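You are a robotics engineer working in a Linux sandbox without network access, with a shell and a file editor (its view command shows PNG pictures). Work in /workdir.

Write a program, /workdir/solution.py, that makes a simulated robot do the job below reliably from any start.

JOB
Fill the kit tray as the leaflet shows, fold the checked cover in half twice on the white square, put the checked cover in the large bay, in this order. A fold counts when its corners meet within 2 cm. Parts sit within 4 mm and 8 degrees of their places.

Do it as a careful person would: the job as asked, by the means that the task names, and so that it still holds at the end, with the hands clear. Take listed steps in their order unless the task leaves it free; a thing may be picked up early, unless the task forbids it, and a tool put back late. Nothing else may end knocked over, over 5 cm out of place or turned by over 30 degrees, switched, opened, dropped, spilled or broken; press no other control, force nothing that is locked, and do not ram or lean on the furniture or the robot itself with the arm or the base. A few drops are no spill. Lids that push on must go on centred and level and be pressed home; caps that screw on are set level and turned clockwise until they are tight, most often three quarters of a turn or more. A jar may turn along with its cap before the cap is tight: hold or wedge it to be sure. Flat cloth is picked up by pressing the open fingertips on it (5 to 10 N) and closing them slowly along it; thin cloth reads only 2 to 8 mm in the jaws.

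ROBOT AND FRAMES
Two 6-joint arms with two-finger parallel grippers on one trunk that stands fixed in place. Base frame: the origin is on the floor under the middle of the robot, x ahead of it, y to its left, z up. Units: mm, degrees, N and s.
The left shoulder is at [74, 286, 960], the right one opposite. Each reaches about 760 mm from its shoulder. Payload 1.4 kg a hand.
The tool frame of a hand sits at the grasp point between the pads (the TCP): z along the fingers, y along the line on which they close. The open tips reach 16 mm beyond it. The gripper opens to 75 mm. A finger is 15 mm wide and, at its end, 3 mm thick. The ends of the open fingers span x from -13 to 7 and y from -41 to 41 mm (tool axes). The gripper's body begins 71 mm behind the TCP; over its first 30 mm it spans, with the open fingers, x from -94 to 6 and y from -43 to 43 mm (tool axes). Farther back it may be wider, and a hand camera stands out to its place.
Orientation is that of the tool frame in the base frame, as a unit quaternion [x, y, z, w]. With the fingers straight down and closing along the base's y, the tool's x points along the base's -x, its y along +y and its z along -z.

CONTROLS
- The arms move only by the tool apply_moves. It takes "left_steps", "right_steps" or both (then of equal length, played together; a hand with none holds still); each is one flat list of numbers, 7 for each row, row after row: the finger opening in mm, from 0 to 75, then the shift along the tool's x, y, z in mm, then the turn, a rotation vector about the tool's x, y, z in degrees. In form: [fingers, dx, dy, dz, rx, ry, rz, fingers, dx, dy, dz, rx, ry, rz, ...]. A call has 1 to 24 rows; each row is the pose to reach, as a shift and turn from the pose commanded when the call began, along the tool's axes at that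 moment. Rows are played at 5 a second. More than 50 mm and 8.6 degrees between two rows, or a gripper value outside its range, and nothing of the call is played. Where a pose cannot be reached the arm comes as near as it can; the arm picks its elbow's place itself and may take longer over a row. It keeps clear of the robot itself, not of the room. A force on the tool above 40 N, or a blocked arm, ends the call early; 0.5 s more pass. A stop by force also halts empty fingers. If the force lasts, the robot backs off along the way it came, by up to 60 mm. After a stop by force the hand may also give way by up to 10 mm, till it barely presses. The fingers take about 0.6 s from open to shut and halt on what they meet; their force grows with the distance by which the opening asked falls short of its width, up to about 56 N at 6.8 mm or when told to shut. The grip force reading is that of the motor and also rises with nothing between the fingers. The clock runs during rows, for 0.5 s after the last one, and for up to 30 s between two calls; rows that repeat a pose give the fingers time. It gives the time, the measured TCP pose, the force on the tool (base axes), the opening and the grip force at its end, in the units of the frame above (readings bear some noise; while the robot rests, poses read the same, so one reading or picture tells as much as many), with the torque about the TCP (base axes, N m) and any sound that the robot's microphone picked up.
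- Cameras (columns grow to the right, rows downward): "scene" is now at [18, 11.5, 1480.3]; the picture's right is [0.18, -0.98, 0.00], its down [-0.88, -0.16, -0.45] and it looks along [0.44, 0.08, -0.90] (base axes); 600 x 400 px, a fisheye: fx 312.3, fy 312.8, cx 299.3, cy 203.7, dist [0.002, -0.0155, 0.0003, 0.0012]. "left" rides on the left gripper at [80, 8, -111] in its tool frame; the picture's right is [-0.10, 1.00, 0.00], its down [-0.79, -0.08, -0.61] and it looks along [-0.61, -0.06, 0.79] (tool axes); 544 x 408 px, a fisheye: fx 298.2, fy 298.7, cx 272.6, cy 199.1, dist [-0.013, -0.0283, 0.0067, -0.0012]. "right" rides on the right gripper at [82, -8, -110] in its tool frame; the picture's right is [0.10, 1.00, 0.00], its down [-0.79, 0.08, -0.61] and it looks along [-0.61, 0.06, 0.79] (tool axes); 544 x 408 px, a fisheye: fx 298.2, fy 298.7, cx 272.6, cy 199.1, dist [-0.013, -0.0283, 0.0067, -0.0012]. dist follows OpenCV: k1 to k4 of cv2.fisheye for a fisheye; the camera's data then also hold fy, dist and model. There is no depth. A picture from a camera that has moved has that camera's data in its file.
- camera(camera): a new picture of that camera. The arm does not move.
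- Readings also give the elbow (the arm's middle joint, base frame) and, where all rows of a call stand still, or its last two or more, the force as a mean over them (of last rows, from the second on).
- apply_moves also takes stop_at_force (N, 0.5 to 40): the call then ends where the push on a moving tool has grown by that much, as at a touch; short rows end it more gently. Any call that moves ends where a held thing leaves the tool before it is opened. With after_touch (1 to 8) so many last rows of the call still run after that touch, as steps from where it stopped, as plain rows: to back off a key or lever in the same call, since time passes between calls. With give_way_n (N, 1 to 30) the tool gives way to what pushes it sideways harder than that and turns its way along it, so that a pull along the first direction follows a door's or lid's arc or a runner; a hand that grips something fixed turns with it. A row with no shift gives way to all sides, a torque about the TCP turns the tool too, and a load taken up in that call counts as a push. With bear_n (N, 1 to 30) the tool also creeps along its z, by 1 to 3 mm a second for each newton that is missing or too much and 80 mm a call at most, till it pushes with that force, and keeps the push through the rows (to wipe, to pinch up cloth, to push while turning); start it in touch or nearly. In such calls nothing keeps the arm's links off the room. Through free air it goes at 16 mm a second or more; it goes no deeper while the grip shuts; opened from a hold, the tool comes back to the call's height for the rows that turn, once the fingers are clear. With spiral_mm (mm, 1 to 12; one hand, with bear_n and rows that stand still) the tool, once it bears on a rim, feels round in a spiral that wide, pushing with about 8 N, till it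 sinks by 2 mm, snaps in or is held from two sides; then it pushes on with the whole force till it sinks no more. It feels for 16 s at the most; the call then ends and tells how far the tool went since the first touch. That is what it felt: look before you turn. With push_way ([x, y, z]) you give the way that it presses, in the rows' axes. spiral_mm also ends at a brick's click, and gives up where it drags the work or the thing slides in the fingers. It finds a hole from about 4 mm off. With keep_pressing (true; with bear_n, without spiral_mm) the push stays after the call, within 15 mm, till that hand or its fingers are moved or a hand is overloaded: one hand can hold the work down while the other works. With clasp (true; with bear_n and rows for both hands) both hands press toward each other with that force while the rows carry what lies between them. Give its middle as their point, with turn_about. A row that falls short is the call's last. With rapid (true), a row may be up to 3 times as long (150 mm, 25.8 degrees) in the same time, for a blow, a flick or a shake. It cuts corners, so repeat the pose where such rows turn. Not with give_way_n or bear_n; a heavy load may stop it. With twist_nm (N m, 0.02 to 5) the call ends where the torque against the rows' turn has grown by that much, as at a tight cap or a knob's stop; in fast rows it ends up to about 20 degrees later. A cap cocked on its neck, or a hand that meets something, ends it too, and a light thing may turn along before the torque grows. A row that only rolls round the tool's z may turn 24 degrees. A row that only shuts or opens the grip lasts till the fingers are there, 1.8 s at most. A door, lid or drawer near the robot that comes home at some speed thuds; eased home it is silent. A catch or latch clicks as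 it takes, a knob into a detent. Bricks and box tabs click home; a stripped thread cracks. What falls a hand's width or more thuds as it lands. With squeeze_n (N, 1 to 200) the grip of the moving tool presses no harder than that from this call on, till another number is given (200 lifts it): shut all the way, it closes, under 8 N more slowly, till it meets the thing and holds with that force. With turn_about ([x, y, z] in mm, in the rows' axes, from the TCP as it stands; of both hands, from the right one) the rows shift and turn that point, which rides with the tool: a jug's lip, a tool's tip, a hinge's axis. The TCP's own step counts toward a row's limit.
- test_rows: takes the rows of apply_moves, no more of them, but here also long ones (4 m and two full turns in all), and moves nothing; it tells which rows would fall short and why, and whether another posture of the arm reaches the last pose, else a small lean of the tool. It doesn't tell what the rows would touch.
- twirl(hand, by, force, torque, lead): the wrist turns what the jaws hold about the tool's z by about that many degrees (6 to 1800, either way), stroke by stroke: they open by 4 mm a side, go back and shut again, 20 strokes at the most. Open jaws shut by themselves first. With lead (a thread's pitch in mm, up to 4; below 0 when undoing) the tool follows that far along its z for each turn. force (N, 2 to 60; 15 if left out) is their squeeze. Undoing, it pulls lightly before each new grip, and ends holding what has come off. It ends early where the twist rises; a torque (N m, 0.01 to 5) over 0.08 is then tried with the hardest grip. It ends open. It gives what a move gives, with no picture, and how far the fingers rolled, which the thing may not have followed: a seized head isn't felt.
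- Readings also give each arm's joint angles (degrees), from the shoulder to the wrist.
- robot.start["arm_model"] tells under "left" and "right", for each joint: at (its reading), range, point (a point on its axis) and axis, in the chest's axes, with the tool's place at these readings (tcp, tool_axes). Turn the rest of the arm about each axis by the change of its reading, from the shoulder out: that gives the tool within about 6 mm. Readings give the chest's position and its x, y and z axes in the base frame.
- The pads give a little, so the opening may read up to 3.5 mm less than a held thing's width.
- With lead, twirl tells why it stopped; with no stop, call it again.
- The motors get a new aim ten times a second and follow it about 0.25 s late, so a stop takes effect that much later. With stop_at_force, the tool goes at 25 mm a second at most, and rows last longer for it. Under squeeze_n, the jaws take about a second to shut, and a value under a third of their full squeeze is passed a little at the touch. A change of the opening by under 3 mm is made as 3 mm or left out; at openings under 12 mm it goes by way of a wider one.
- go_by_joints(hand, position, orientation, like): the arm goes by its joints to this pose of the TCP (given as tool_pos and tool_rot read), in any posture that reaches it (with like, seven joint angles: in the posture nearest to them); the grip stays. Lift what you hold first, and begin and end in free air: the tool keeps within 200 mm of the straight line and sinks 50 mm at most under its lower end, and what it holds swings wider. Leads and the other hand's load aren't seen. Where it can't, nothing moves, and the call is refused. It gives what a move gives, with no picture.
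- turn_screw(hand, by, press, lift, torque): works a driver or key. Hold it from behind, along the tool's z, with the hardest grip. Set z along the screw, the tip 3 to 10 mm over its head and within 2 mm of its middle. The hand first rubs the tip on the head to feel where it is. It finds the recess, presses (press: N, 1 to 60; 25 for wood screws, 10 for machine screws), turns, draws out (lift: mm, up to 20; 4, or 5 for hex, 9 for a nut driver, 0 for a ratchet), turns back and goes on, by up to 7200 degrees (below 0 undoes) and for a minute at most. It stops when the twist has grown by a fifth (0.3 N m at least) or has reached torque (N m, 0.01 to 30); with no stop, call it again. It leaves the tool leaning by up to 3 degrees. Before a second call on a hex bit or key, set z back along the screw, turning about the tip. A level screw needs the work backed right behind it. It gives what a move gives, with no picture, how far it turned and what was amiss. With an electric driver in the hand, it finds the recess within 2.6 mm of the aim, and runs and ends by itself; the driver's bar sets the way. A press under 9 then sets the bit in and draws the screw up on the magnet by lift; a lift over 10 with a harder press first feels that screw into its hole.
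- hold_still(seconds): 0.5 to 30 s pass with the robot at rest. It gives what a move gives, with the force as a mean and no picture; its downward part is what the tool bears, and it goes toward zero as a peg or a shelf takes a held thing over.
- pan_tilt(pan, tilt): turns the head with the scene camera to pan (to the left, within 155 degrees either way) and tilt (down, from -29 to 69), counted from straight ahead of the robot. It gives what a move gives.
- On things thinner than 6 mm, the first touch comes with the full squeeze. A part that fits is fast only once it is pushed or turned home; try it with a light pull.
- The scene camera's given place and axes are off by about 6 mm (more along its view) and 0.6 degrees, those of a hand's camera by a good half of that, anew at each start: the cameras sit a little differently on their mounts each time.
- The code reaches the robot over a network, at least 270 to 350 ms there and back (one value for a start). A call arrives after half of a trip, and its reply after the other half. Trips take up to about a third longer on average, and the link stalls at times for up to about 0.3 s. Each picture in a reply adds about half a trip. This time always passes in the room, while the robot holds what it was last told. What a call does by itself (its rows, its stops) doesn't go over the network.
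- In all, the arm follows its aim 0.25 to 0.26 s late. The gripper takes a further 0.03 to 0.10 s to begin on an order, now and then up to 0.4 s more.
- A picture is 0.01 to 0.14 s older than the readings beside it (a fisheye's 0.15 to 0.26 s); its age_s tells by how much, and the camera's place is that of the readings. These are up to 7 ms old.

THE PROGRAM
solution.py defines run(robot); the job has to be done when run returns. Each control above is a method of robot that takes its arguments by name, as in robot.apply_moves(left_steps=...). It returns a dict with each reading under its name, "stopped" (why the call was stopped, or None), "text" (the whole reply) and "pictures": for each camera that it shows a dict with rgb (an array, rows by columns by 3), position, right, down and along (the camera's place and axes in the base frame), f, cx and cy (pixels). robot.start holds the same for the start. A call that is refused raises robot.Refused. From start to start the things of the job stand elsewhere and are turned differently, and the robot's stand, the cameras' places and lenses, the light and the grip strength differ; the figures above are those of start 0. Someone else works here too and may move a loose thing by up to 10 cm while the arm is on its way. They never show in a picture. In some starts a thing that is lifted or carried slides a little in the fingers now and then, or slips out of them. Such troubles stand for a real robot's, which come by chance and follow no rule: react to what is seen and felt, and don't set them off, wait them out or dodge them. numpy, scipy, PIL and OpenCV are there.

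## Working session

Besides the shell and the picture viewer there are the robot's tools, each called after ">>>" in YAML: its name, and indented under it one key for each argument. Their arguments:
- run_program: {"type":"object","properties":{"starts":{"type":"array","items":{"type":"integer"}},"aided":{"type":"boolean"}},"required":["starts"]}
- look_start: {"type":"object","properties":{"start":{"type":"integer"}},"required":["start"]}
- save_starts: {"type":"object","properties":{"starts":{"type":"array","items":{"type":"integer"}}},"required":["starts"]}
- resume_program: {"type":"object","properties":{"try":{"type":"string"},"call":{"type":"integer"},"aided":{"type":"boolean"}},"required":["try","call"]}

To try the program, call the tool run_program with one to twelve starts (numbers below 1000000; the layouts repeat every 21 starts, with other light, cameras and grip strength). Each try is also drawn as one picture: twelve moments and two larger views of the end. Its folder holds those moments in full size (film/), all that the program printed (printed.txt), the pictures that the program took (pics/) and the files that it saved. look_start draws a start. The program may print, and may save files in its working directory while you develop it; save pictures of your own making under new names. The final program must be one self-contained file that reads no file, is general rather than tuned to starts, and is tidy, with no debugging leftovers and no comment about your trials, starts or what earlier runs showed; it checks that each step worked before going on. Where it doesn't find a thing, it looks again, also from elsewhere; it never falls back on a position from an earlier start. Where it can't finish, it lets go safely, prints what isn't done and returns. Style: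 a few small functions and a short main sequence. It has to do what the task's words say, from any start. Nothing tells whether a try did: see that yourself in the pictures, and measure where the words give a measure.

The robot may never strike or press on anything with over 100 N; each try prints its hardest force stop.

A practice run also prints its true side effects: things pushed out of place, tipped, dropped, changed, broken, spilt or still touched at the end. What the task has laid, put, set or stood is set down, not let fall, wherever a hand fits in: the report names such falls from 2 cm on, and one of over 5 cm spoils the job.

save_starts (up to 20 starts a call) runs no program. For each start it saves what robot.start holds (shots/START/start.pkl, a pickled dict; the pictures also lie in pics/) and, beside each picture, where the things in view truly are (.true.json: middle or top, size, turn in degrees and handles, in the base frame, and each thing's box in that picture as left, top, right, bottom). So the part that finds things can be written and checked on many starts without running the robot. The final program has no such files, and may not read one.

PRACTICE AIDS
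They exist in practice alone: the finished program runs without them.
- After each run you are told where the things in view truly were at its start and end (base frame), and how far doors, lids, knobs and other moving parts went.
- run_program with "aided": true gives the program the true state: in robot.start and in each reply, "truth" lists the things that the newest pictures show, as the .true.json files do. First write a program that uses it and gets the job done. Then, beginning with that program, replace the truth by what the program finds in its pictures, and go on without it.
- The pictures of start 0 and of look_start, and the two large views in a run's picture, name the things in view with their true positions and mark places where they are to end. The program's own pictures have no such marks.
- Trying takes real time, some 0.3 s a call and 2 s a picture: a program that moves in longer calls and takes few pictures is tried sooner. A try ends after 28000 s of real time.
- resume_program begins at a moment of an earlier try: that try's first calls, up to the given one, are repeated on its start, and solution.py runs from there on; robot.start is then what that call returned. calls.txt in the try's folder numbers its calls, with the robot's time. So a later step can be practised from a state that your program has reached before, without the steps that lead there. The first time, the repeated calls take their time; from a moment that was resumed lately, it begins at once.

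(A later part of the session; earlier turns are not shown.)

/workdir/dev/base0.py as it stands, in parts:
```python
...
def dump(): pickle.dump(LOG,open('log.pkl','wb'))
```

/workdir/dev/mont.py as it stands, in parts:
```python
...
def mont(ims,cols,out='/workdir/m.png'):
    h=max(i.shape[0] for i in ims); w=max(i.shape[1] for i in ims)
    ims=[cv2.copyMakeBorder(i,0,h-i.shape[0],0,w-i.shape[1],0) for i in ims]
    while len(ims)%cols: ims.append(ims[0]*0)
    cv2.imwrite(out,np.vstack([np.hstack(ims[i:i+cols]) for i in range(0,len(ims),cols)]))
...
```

>>> run_program:
  starts: [3,45]
  aided: true

```text
start 3: the program ran to its end; ended at 186 s after 123 calls; force stops 0; side effects: none; picture: runs/006_start3/film.png
truly, at the start (base frame, mm): thread spool middle [481.0, -314.0, 768.0], turned 117.0 degrees; thread spool middle [351.0, -341.0, 768.0], turned -93.0 degrees; braid reel middle [497.0, -222.0, 760.0], turned -147.0 degrees; needle tube middle [494.0, 17.0, 769.0], turned -82.0 degrees; button tin middle [566.0, -44.0, 760.0], turned 125.0 degrees; pincushion middle [588.0, -196.0, 763.0], turned -35.0 degrees; checked cover middle [403.0, 288.0, 741.0], its own corners [[196.0, 367.0, 741.0], [320.0, 92.0, 742.0], [599.0, 211.0, 741.0], [475.0, 487.0, 741.0]], 100% lying open; white square top [385.0, 240.0, 740.0], turned -90.0 degrees; large bay top [325.0, -190.0, 745.0], turned -90.0 degrees; kit tray middle [325.0, -125.0, 758.0], turned -90.0 degrees; leaflet middle [727.0, 176.0, 873.0], turned -88.0 degrees
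truly, at the end (base frame, mm): thread spool middle [481.0, -314.0, 768.0], turned 117.0 degrees; thread spool middle [351.0, -341.0, 768.0], turned -93.0 degrees; braid reel middle [497.0, -222.0, 760.0], turned -147.0 degrees; needle tube middle [494.0, 17.0, 769.0], turned -82.0 degrees; button tin middle [566.0, -44.0, 760.0], turned 125.0 degrees; pincushion middle [588.0, -196.0, 763.0], turned -35.0 degrees; checked cover middle [403.0, 288.0, 741.0], its own corners [[196.0, 367.0, 741.0], [320.0, 92.0, 742.0], [599.0, 211.0, 741.0], [475.0, 487.0, 741.0]], 100% lying open; large bay top [325.0, -190.0, 745.0], turned -90.0 degrees; kit tray middle [325.0, -125.0, 758.0], turned -90.0 degrees
 t 151.2 [325. -25. 908.] err [ 0.8 -2.2  4.7] [ 1.1 -0.3  0.6] F [-1.0, -0.9, 0.0] dq [-0.5 -1.4  0.9 -0.7  0.6  1.1] w 0.0 
r go t 155.0 [ 300. -520. 1000.] err [ 3.2 -2.4  1.4] [-1.5 -1.1 -1.7] F [-2.6, 1.1, -1.0] dq [ 0.1 -0.7  0.4 -1.6 -0.5 -1.9] w 0.0 
l jump t 157.0 [355. -25. 908.] err [-3.1 -4.9  5.1] [-1.2 -0.6 -2.3] F [-3.4, 2.7, -0.2] dq [-0.7 -1.4  1.2 -1.1 -0.4 -1.5] w 75.0 
l go t 158.0 [355. -25. 908.] err [-1.5 -2.6  6.9] [-1.1 -0.5 -0.9] F [-2.0, 1.2, -0.9] dq [-0.3 -1.4  0.7 -0.6 -0.4 -0.6] w 75.0 
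l hold t 159.3 [355. -25. 908.] err [-1.4 -2.6  6.9] [-1.1 -0.5 -0.8] F [-2.7, 1.8, 0.1] dq [-0.3 -1.3  0.7 -0.5 -0.4 -0.5] w 75.0 
l go t 161.8 [325. -25. 828.] err [ -7.8   4.8 -12.8] [ 1.9  2.4 -2.9] F [1.7, -2.3, -1.0] dq [-0.4  2.5 -1.   1.6 -0.4 -2.5] w 75.0 
l hold t 163.1 [325. -25. 828.] err [ -4.6   0.6 -12.4] [ 1.1  1.7 -1. ] F [2.1, -1.9, 0.4] dq [-0.3  2.2 -0.7  0.4 -0.4 -0.7] w 75.0 
l go t 165.8 [325. -25. 828.] err [ 2.2 -0.5  5.6] [-1.2 -0.4  1.5] F [-1.1, 2.1, -0.6] dq [ 0.5 -1.2  0.7 -0.6 -0.4  0.9] w 75.0 
l hold t 167.2 [325. -25. 828.] err [ 2.5 -0.4  5.6] [-1.2 -0.4  1.1] F [-1.4, 1.4, 0.2] dq [ 0.5 -1.2  0.7 -0.7 -0.4  0.5] w 75.0 
l go t 169.7 [325. -25. 828.] err [-0.7  0.9 -1.8] [0.4 0.7 2.6] F [0.5, -1.6, 0.5] dq [ 0.3  0.8 -1.   0.9 -0.4  2.3] w 75.0 
l hold t 171.0 [325. -25. 828.] err [ 0.4  0.7 -2. ] [0.3 0.6 1.1] F [1.0, -1.7, -0.1] dq [ 0.3  0.8 -1.   0.8 -0.4  0.8] w 75.0 
l go t 173.3 [325. -65. 828.] err [ -4.3   8.3 -11.1] [ 3.5  1.3 -2. ] F [1.6, -2.7, -1.0] dq [-0.1  1.9 -1.3  3.1  0.2 -2.2] w 75.0 
l hold t 174.6 [325. -65. 828.] err [-0.9  2.2 -9.3] [ 1.9  0.8 -0.8] F [0.6, -1.7, -0.8] dq [-0.1  1.8 -1.3  1.3  0.2 -0.7] w 75.0 
l go t 176.2 [325. -65. 828.] err [-0.8  2.3 -9.2] [ 1.9  0.8 -0.8] F [1.9, -1.5, -1.1] dq [-0.   1.8 -1.2  1.3  0.1 -0.8] w 50.0 
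l hold t 178.1 [325. -65. 828.] err [-0.8  2.4 -9.1] [ 1.9  0.8 -0.6] F [1.4, -2.2, -0.2] dq [-0.   1.8 -1.2  1.3  0.1 -0.8] w 50.0 
l go t 179.8 [325. -65. 828.] err [-0.8  2.5 -9.1] [ 1.7  0.8 -0.6] F [0.7, -2.2, -0.9] dq [-0.   1.8 -1.2  1.3  0.1 -0.8] w 25.1 
l hold t 181.6 [325. -65. 828.] err [-0.8  2.5 -9. ] [ 1.7  0.8 -0.6] F [0.6, -0.9, -0.9] dq [-0.   1.8 -1.2  1.3  0.1 -0.7] w 25.1 
l go t 183.4 [325. -65. 828.] err [-0.5  2.3 -8.9] [ 1.6  0.7 -0.7] F [0.9, -2.0, 0.0] dq [-0.   1.7 -1.1  1.2  0.1 -0.7] w 0.0 
l hold t 185.2 [325. -65. 828.] err [-0.5  2.4 -8.8] [ 1.6  0.7 -0.7] F [1.0, -1.9, -0.7] dq [-0.   1.7 -1.1  1.2  0.1 -0.7] w 0.0

start 45: the program ran to its end; ended at 189 s after 123 calls; force stops 0; side effects: none; picture: runs/006_start45/film.png
truly, at the start (base frame, mm): thread spool middle [481.0, -314.0, 768.0], turned 117.0 degrees; thread spool middle [351.0, -341.0, 768.0], turned -93.0 degrees; braid reel middle [497.0, -222.0, 760.0], turned -147.0 degrees; needle tube middle [494.0, 17.0, 769.0], turned -82.0 degrees; button tin middle [566.0, -44.0, 760.0], turned 125.0 degrees; pincushion middle [588.0, -196.0, 763.0], turned -35.0 degrees; checked cover middle [403.0, 288.0, 741.0], its own corners [[196.0, 367.0, 741.0], [320.0, 92.0, 742.0], [599.0, 211.0, 741.0], [475.0, 487.0, 741.0]], 100% lying open; white square top [385.0, 240.0, 740.0], turned -90.0 degrees; large bay top [325.0, -190.0, 745.0], turned -90.0 degrees; kit tray middle [325.0, -125.0, 758.0], turned -90.0 degrees; leaflet middle [727.0, 176.0, 873.0], turned -88.0 degrees
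truly, at the end (base frame, mm): thread spool middle [481.0, -314.0, 768.0], turned 117.0 degrees; thread spool middle [351.0, -341.0, 768.0], turned -93.0 degrees; braid reel middle [497.0, -222.0, 760.0], turned -147.0 degrees; needle tube middle [494.0, 17.0, 769.0], turned -82.0 degrees; button tin middle [566.0, -44.0, 760.0], turned 125.0 degrees; pincushion middle [588.0, -196.0, 763.0], turned -35.0 degrees; checked cover middle [403.0, 288.0, 741.0], its own corners [[196.0, 367.0, 741.0], [320.0, 92.0, 742.0], [599.0, 211.0, 741.0], [475.0, 487.0, 741.0]], 100% lying open; large bay top [325.0, -190.0, 745.0], turned -90.0 degrees; kit tray middle [325.0, -125.0, 758.0], turned -90.0 degrees
5. 908.] err [-1.8 -0.7  4.7] [ 0.8 -0.2  0.6] F [-2.0, -1.2, -0.9] dq [-0.1 -1.2  0.8 -0.3  0.5  0.8] w 0.0 
r go t 157.7 [ 300. -520. 1000.] err [3.2 0.7 0.2] [-1.5 -1.  -2.1] F [-1.4, -0.1, -0.5] dq [ 0.5 -1.   1.2 -2.  -0.6 -2.5] w 0.0 
l jump t 159.7 [355. -25. 908.] err [-3.1 -5.8  4.3] [-1.1 -0.5 -2.5] F [-3.1, 2.1, 0.0] dq [-0.8 -0.9  0.4 -0.7 -0.4 -1.7] w 75.0 
l go t 160.8 [355. -25. 908.] err [-1.6 -2.6  4.6] [-0.9 -0.3 -1.2] F [-1.7, 1.5, 0.8] dq [-0.3 -0.8  0.3 -0.3 -0.4 -0.7] w 75.0 
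l hold t 162.2 [355. -25. 908.] err [-1.5 -2.5  4.6] [-0.9 -0.3 -1.2] F [-2.4, 1.7, -1.1] dq [-0.3 -0.8  0.3 -0.3 -0.4 -0.7] w 75.0 
l go t 164.7 [325. -25. 828.] err [ -8.6   5.6 -11.6] [ 2.1  2.5 -2.9] F [1.8, -3.5, -0.3] dq [-0.4  2.3 -0.8  1.8 -0.4 -2.5] w 75.0 
l hold t 166.0 [325. -25. 828.] err [ -5.4   1.1 -11. ] [ 1.3  1.7 -1.1] F [2.0, -2.4, -0.1] dq [-0.4  2.  -0.7  0.8 -0.4 -0.7] w 75.0 
l go t 168.6 [325. -25. 828.] err [ 1.5 -1.1  6.5] [-1.  -0.4  2.9] F [-1.7, 2.6, -0.1] dq [ 0.5 -1.1  0.4 -0.3 -0.4  2.4] w 75.0 
l hold t 169.9 [325. -25. 828.] err [ 2.  -0.6  6.4] [-1.  -0.3  1.1] F [-1.8, 0.9, 0.0] dq [ 0.4 -1.1  0.4 -0.3 -0.4  0.7] w 75.0 
l go t 172.4 [325. -25. 828.] err [-1.5  2.  -3.8] [0.5 0.8 2.8] F [2.0, -2.2, 0.0] dq [ 0.3  0.9 -0.6  0.6 -0.4  2.5] w 75.0 
l hold t 173.8 [325. -25. 828.] err [-0.5  1.7 -3.8] [0.5 0.8 1.1] F [1.5, -1.9, -0.9] dq [ 0.3  0.9 -0.6  0.6 -0.4  0.8] w 75.0 
l go t 176.2 [325. -65. 828.] err [ -4.8   8.6 -12.5] [ 3.7  1.3 -2.2] F [2.1, -3.3, -0.2] dq [-0.1  2.  -1.1  2.9  0.2 -2.4] w 75.0 
l hold t 177.5 [325. -65. 828.] err [ -1.7   3.2 -10.9] [ 2.   0.8 -0.8] F [1.3, -1.8, 0.3] dq [-0.1  2.  -1.   1.2  0.2 -0.8] w 75.0 
l go t 179.2 [325. -65. 828.] err [ -1.7   3.3 -10.8] [ 2.1  1.  -0.5] F [1.4, -2.4, 0.1] dq [-0.1  1.9 -1.   1.2  0.2 -0.6] w 50.0 
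l hold t 181.0 [325. -65. 828.] err [ -1.8   3.4 -10.8] [ 2.1  1.  -0.5] F [2.3, -2.3, -0.5] dq [-0.1  1.9 -1.   1.2  0.2 -0.6] w 50.0 
l go t 182.7 [325. -65. 828.] err [ -1.6   3.4 -10.7] [ 1.9  1.  -0.5] F [0.9, -1.5, 0.2] dq [-0.   1.9 -1.   1.2  0.2 -0.6] w 25.0 
l hold t 184.5 [325. -65. 828.] err [ -1.6   3.5 -10.6] [ 1.9  1.  -0.5] F [1.1, -1.0, -1.1] dq [-0.   1.9 -0.9  1.2  0.2 -0.6] w 25.0 
l go t 186.3 [325. -65. 828.] err [ -1.6   3.3 -10.5] [ 1.9  0.9 -0.5] F [1.4, -1.3, -0.6] dq [-0.   1.8 -0.9  1.1  0.2 -0.6] w 0.0 
l hold t 188.1 [325. -65. 828.] err [ -1.5   3.4 -10.4] [ 1.9  0.9 -0.5] F [2.1, -1.7, 0.3] dq [-0.   1.8 -0.9  1.1  0.2 -0.6] w 0.0
```

```bash
cd /workdir; ls runs/006_start3; for s in 3 45; do grep -E "dith|decay|const" runs/006_start$s/printed.txt | cut -c1-170; done
```

```text
calls.txt
film
film.png
log.pkl
pics
printed.txt
solution.py
decay2
r dith t 9.4 [355. -25. 858.] err [ 0.1 -1.5  0.1] [-0.1  0.1 -0.1] F [-0.2, -0.8, -0.6] dq [-0.1 -0.1  0.2  0.1 -0.   0.1] w 75.0 
r dith t 15.2 [355. -25. 858.] err [-3.5 -1.3 -6.4] [-0.7  1.   0. ] F [0.0, -0.2, -0.4] dq [ 0.2  0.7  0.4  0.1  0.1 -0.2] w 75.0 
r dith t 21.1 [355. -25. 858.] err [-1.2  0.9 -2.2] [-0.1  0.1  0. ] F [-0.2, 0.6, -0.3] dq [ 0.2  0.2  0.2 -0.2 -0.  -0.2] w 75.0 
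r dith t 27.0 [355. -25. 858.] err [-1.9 -1.1 -1.7] [-0.2  0.3  0.1] F [0.3, 0.3, -1.2] dq [ 0.1 -0.1  0.6 -0.2  0.1  0. ] w 75.0 
r dith t 32.9 [355. -25. 858.] err [-3.2 -1.3 -3.5] [-0.6  0.9  0. ] F [-0.2, 0.1, -0.1] dq [ 0.1  0.5  0.1  0.4  0.1 -0.2] w 75.0 
decay1
r dith t 41.3 [355. -25. 858.] err [-0.8 -0.9 -4. ] [ 0.1  0.5 -0.2] F [-1.1, -1.8, -0.4] dq [-0.1  0.2  0.6 -0.5  0.4 -0.1] w 75.0 
r dith t 47.0 [355. -25. 858.] err [-3.6 -1.  -6.9] [-0.8  1.1 -0.1] F [1.3, -0.1, -1.2] dq [ 0.2  1.1 -0.   0.3  0.2 -0.3] w 75.0 
r dith t 52.9 [355. -25. 858.] err [ 0.9 -0.1  1.3] [ 0.5 -0.2  0.2] F [-1.0, -0.8, -0.9] dq [-0.1 -0.4  0.3 -0.3  0.3  0.3] w 75.0 
r dith t 58.6 [355. -25. 858.] err [-3.3 -0.2 -3.5] [-0.5  0.9 -0.1] F [-1.2, -0.4, -1.0] dq [ 0.2  0.5  0.1  0.3  0.3 -0.3] w 75.0 
r dith t 64.5 [355. -25. 858.] err [ 1.1 -1.1  1.5] [ 0.5 -0.1 -0.3] F [-0.3, -1.3, -0.4] dq [-0.3 -0.4  0.3 -0.2  0.3 -0.1] w 75.0 
const2
r dith t 72.0 [355. -25. 858.] err [-2.8 -1.7 -3.7] [-0.2  0.5 -0.1] F [-2.6, -0.8, 0.0] dq [-0.   0.   0.9 -0.4  0.2 -0.1] w 75.0 
r dith t 76.6 [355. -25. 858.] err [-4.4 -4.1 -5.8] [-1.   0.9 -0.1] F [-0.3, -1.1, -0.3] dq [ 0.1  0.3  1.  -0.  -0.2 -0.1] w 75.0 
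r dith t 81.2 [355. -25. 858.] err [-4.5 -3.2 -2.4] [-0.5  0.3  0.1] F [-0.1, 0.2, -0.2] dq [ 0.1 -0.6  1.6 -0.4 -0.1 -0.1] w 75.0 
r dith t 86.0 [355. -25. 858.] err [-0.8 -2.1 -5.3] [-0.6  0.6 -0.1] F [-0.9, -0.1, -0.6] dq [-0.1  0.7  0.1 -0.  -0.1  0. ] w 75.0 
r dith t 90.5 [355. -25. 858.] err [-1.4 -0.4 -0.6] [-0.2  0.3  0. ] F [0.8, -0.4, 0.5] dq [ 0.1  0.1 -0.   0.3 -0.1 -0.1] w 75.0 
decay2
r dith t 9.7 [355. -25. 858.] err [-2.  -1.2 -4.1] [-0.5  0.6  0. ] F [0.0, -0.1, -0.5] dq [ 0.1  0.5  0.2  0.1 -0.   0. ] w 75.0 
r dith t 15.7 [355. -25. 858.] err [-2.3 -1.1 -4.1] [-0.5  0.6  0.1] F [-0.8, -0.4, -1.0] dq [ 0.1  0.4  0.4 -0.  -0.   0. ] w 75.0 
r dith t 21.6 [355. -25. 858.] err [-2.3 -2.1 -4. ] [-0.6  0.6  0.1] F [-0.2, 0.1, 0.4] dq [ 0.1  0.4  0.4  0.1 -0.1  0. ] w 75.0 
r dith t 27.4 [355. -25. 858.] err [-0.9 -0.8 -3.9] [-0.3  0.6 -0.1] F [-0.4, -0.2, -0.1] dq [-0.   0.5 -0.   0.1  0.1 -0.1] w 75.0 
r dith t 33.4 [355. -25. 858.] err [-0.4  0.3 -1.5] [0.  0.2 0.2] F [-0.4, -0.7, -0.3] dq [ 0.1  0.1  0.1 -0.1  0.1  0.1] w 75.0 
decay1
r dith t 41.9 [355. -25. 858.] err [-0.5 -0.9 -2.4] [ 0.1  0.3 -0.1] F [0.0, 0.1, 0.1] dq [-0.1  0.1  0.3 -0.2  0.3  0. ] w 75.0 
r dith t 47.8 [355. -25. 858.] err [-4.9 -1.2 -6.2] [-0.7  1.3 -0.2] F [-0.5, 0.5, 0.3] dq [ 0.2  0.7  0.4  0.3  0.3 -0.5] w 75.0 
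r dith t 53.5 [355. -25. 858.] err [ 0.9 -0.2  1.3] [ 0.5 -0.2  0.1] F [-1.5, -1.6, 0.1] dq [-0.2 -0.4  0.4 -0.4  0.3  0.3] w 75.0 
r dith t 59.4 [355. -25. 858.] err [-2.5  0.2 -4.1] [-0.5  1.  -0.2] F [0.8, 0.7, -0.1] dq [ 0.2  0.8 -0.2  0.5  0.3 -0.4] w 75.0 
r dith t 65.0 [355. -25. 858.] err [1.1 0.2 0.8] [ 0.3 -0.1 -0.5] F [-0.4, 0.2, -0.1] dq [-0.2 -0.3  0.2 -0.3  0.2 -0.4] w 75.0 
const2
r dith t 72.5 [355. -25. 858.] err [-2.3 -3.5 -4.3] [-0.5  0.7  0. ] F [0.9, 0.1, -0.2] dq [-0.1  0.2  0.8 -0.1  0.1  0.2] w 75.0 
r dith t 77.2 [355. -25. 858.] err [-3.3 -4.9 -3.4] [-0.9  0.5 -0.2] F [-0.8, -1.2, -0.2] dq [-0.1 -0.1  1.1 -0.  -0.4 -0.1] w 75.0 
r dith t 82.0 [355. -25. 858.] err [-1.8 -1.9 -2.9] [-0.6  0.5  0.2] F [-1.0, -0.4, -0.5] dq [ 0.1  0.3  0.2  0.2 -0.1  0.1] w 75.0 
r dith t 86.9 [355. -25. 858.] err [-3.4 -3.8 -5.3] [-0.8  0.8  0. ] F [-0.5, 0.2, -0.7] dq [-0.   0.3  0.8 -0.  -0.1  0. ] w 75.0 
r dith t 91.6 [355. -25. 858.] err [-2.9 -2.2 -3.1] [-0.5  0.6 -0.1] F [-1.2, -1.1, -0.6] dq [ 0.1  0.2  0.5  0.1 -0.  -0.1] w 75.0 
```

```bash
cd /workdir; cat > dev/cam0.py <<'E'
import numpy as np, cv2
from scipy.spatial.transform import Rotation as Rot
class View:
    def __init__(s,pic):
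        s.pic=pic; s.rgb=np.asarray(pic['rgb']); s.p=np.array(pic['position'],float)
        s.R=Rot.from_matrix(np.array([pic['right'],pic['down'],pic['along']],float).T).as_matrix()
        s.f=np.array([pic['f'],pic['fy']]); s.c=np.array([pic['cx'],pic['cy']]); s.k=np.array(pic['dist'])
    def pix(s,X):
        r=np.hypot(X[...,0],X[...,1])+1e-9; th=np.arctan2(r,X[...,2]); t2=th*th
        td=th*(1+t2*(s.k[0]+t2*(s.k[1]+t2*(s.k[2]+t2*s.k[3]))))
        return X[...,:2]*(td/r)[...,None]*s.f+s.c
    def project(s,P): return s.pix((np.asarray(P,float)-s.p)@s.R)
    def rays(s,uv):
        m=(np.asarray(uv,float)-s.c)/s.f; td=np.linalg.norm(m,axis=-1)+1e-9; th=td.copy()
        for _ in range(8):
            t2=th*th; th=td/(1+t2*(s.k[0]+t2*(s.k[1]+t2*(s.k[2]+t2*s.k[3]))))
        return np.concatenate([m*(np.sin(th)/td)[...,None],np.cos(th)[...,None]],-1)
    def onplane(s,uv,z):
        d=s.rays(uv)@s.R.T
        return s.p+d*((z-s.p[2])/d[...,2])[...,None]
    def plan(s,x0,x1,y0,y1,z,res=1.0):
        X,Y=np.meshgrid(np.arange(x1,x0,-res),np.arange(y1,y0,-res),indexing='ij')
        uv=s.project(np.stack([X,Y,0*X+z],-1)).astype(np.float32)
        return cv2.remap(s.rgb,uv[...,0],uv[...,1],cv2.INTER_CUBIC)
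E
cat > dev/t1.py <<'E'
import pickle,sys; sys.path.insert(0,'dev')
from cam0 import *; from mont import mont
log=pickle.load(open('runs/006_start3/log.pkl','rb'))
ims=[]
for i,e in enumerate(log):
    im=e['pic']['rgb'][::-1,::-1,::-1].copy(); cv2.putText(im,str(i),(5,20),0,0.7,(0,255,255),2); ims.append(cv2.resize(im,None,fx=.7,fy=.7,interpolation=cv2.INTER_AREA))
mont(ims,5)
E
python3 dev/t1.py
```

```text
(no output)
```

View /workdir/m.png

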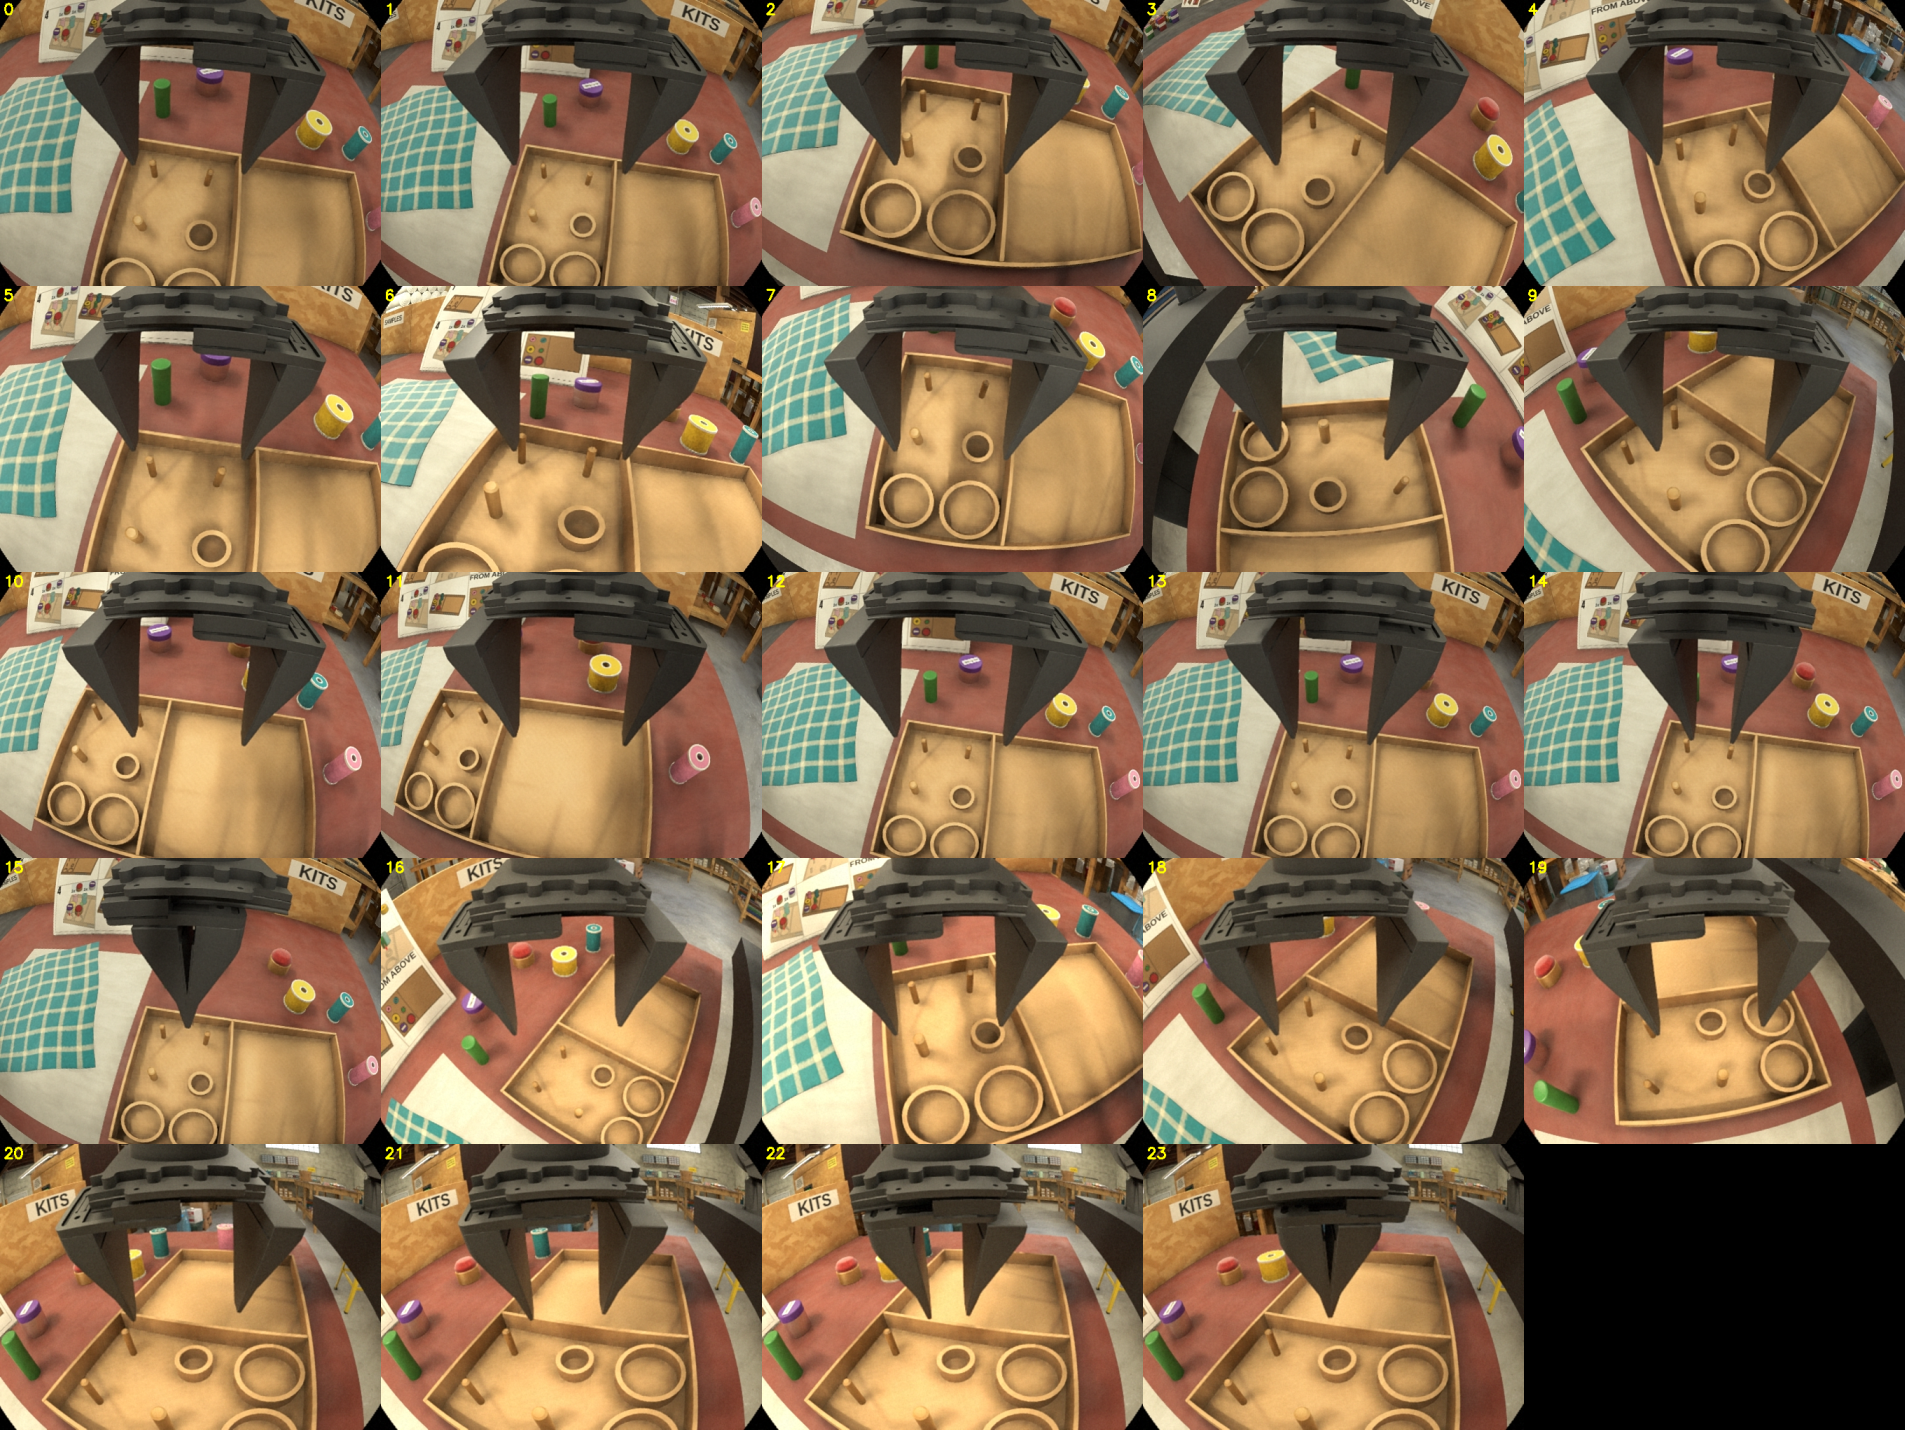

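```bash
cd /workdir; cat > dev/fit0.py <<'E'
import numpy as np, cv2
from cam0 import *
from scipy import ndimage as ndi
def rm(v): return Rot.from_rotvec(v, degrees=True).as_matrix()
def rv(R): return Rot.from_matrix(R).as_rotvec(degrees=True)
def seg(a,b,n,step=6):
    a,b=np.array(a,float),np.array(b,float); k=max(2,int(np.linalg.norm(b-a)/step))
    P=a+(b-a)*((np.arange(k)+.5)/k)[:,None]
    return np.hstack([P,np.tile((b-a)/np.linalg.norm(b-a),(k,1)),np.tile(n,(k,1))])
def circ(c,r,sign,k=36):
    a=np.arange(k)*2*np.pi/k; N=np.stack([np.cos(a),np.sin(a),0*a],1)
    return np.hstack([np.array(c)+r*N,np.stack([-N[:,1],N[:,0],0*a],1),sign*N])
def walls(d0=28,d1=32,t=5):
    E=[];z=36
    for s in (1,-1):
        E+=[seg([s*100,-163,z],[s*100,163,z],[s,0,0]),seg([-100,s*163,z],[100,s*163,z],[0,s,0])]
        E+=[seg([s*(100-t),-158,z],[s*(100-t),d0,z],[-s,0,0]),seg([s*(100-t),d1,z],[s*(100-t),158,z],[-s,0,0]),seg([-95,s*(163-t),z],[95,s*(163-t),z],[0,-s,0])]
    return np.vstack(E)
def sample(img,uv): return cv2.remap(img,uv[...,0].astype(np.float32),uv[...,1].astype(np.float32),cv2.INTER_LINEAR,borderMode=cv2.BORDER_REPLICATE)
def normals(v,E,p,R):
    uv=v.pix((E[:,:3]-p)@R); t=v.pix((E[:,:3]+.2*E[:,3:6]-p)@R)-uv; o=v.pix((E[:,:3]+.2*E[:,6:9]-p)@R)-uv
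    n=np.stack([-t[:,1],t[:,0]],1); n/=np.linalg.norm(n,axis=1)[:,None]+1e-9
    return uv,n*np.sign((n*o).sum(1))[:,None]
def prep(v):
    f=v.rgb.astype(np.float32); v.g=np.log(f[...,1]+10)
    v.lum=cv2.GaussianBlur(f[...,1],(0,0),0.7)
    sm=cv2.GaussianBlur(f,(0,0),1.2)
    dark=((sm.max(2)-sm.min(2)<0.22*sm.max(2))&(sm.max(2)<130)).astype(np.uint8)
    v.bad=cv2.dilate(cv2.morphologyEx(dark,cv2.MORPH_OPEN,np.ones((3,3))),np.ones((7,7))).astype(np.float32)
    v.bad[:3]=v.bad[-3:]=1; v.bad[:,:3]=v.bad[:,-3:]=1
    v.tan=((sm[...,1]>0.66*sm[...,0])&(sm[...,1]<0.9*sm[...,0])&(sm[...,2]<0.8*sm[...,1])).astype(np.float32)
def search(v,uv,n,rng):
    s=np.arange(-rng-1,rng+1.01,.5)
    t=np.stack([-n[:,1],n[:,0]],1)
    prof=sum(sample(v.lum,uv[:,None]+n[:,None]*s[None,:,None]+k*t[:,None]) for k in (-1,0,1))/3
    g=(prof[:,:-2]-prof[:,2:])/(prof[:,:-2]+prof[:,2:]+20)*2
    i=np.clip(g[:,1:-1].argmax(1)+1,1,g.shape[1]-2); a=np.arange(len(i))
    l,m,r=g[a,i-1],g[a,i],g[a,i+1]
    off=s[i+1]+.25*(l-r)/np.minimum(l-2*m+r,-1e-6)
    ok=(m>=l)&(m>=r)&(m>0.02)&(sample(v.bad,uv)<.5)
    return off,ok,m
def refine(v,E,p,R,rngs=(10,6,4,3,2,2)):
    for rng in rngs:
        uv,n=normals(v,E,p,R); off,ok,m=search(v,uv,n,rng)
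        tgt=(uv+n*off[:,None])[ok]; n=n[ok]; P=E[ok,:3]
        for it in range(4):
            f=lambda x:((v.pix((P-p-x[:3])@(rm(x[3:])@R))-tgt)*n).sum(1)
            r=f(np.zeros(6)); J=np.stack([(f(e*.01)-r)/.01 for e in np.eye(6)],1)
            w=1/(1+(r/(rng*.25))**2)
            x=-np.linalg.solve(J.T@(J*w[:,None])+np.eye(6)*.01,J.T@(w*r))
            p=p+x[:3];R=rm(x[3:])@R
    return p,R,r,tgt
def coarse(v,p,R):
    E=walls(); m=np.abs(E[:,:2]/[100,163]).max(1)>.999; O=E[m]
    best=[]
    for a in np.arange(-8,8.1,1):
      for b in np.arange(-8,8.1,1):
        for c in (-4,-2,0,2,4):
            Q=R@rm([a,b,c]); 
            i=v.pix((O[:,:3]-4*O[:,6:9]-p)@Q); o=v.pix((O[:,:3]+4*O[:,6:9]-p)@Q)
            best.append((((sample(v.tan,i[None])-sample(v.tan,o[None]))*(1-sample(v.bad,o[None]))).sum(),a,b,c))
    return R@rm(max(best)[1:])
E
cat > dev/t1.py <<'E'
import pickle,sys; sys.path.insert(0,'dev')
from fit0 import *; from mont import mont
np.set_printoptions(precision=1,suppress=True,linewidth=200)
out=[]
for s in (3,45):
  log=pickle.load(open(f'runs/006_start{s}/log.pkl','rb'))
  ims=[];c=np.array([325,-125,740.])
  for i,e in enumerate(log):
    v=View(e['pic']); prep(v); p=v.p-c; R=coarse(v,p,v.R)
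    p,R,r,tgt=refine(v,walls(),p,R)
    dR=R@v.R.T; tcp=p+c+dR@(e['mp']-v.p)
    print(i,e['side'],len(r),round(np.median(abs(r)),2),'cam',p+c-v.p,'rot',rv(dR),'tcp',tcp-e['mp'],'q',e['q'])
    out.append(dict(e,start=s,cp=p,cR=R))
    im=v.rgb[...,::-1].copy()
    for u in v.pix((walls()[:,:3]-p)@R): cv2.circle(im,tuple(np.round(u).astype(int)),1,(255,0,0),-1)
    ims.append(cv2.resize(im[::-1,::-1],None,fx=.7,fy=.7,interpolation=cv2.INTER_AREA))
mont(ims,5)
pickle.dump(out,open('dev/trayviews.pkl','wb'))
E
python3 dev/t1.py
```

```text
Traceback (most recent call last):
  File "/workdir/dev/t1.py", line 10, in <module>
    p,R,r,tgt=refine(v,walls(),p,R)
              ~~~~~~^^^^^^^^^^^^^^^
  File "/workdir/dev/fit0.py", line 45, in refine
    tgt=(uv+n*off[:,None])[ok]; n=n[ok]; P=E[ok,:3]
        ~~~~~~~~~~~~~~~~~~^^^^
IndexError: boolean index did not match indexed array along axis 1; size of axis is 2 but size of corresponding boolean axis is 340
```

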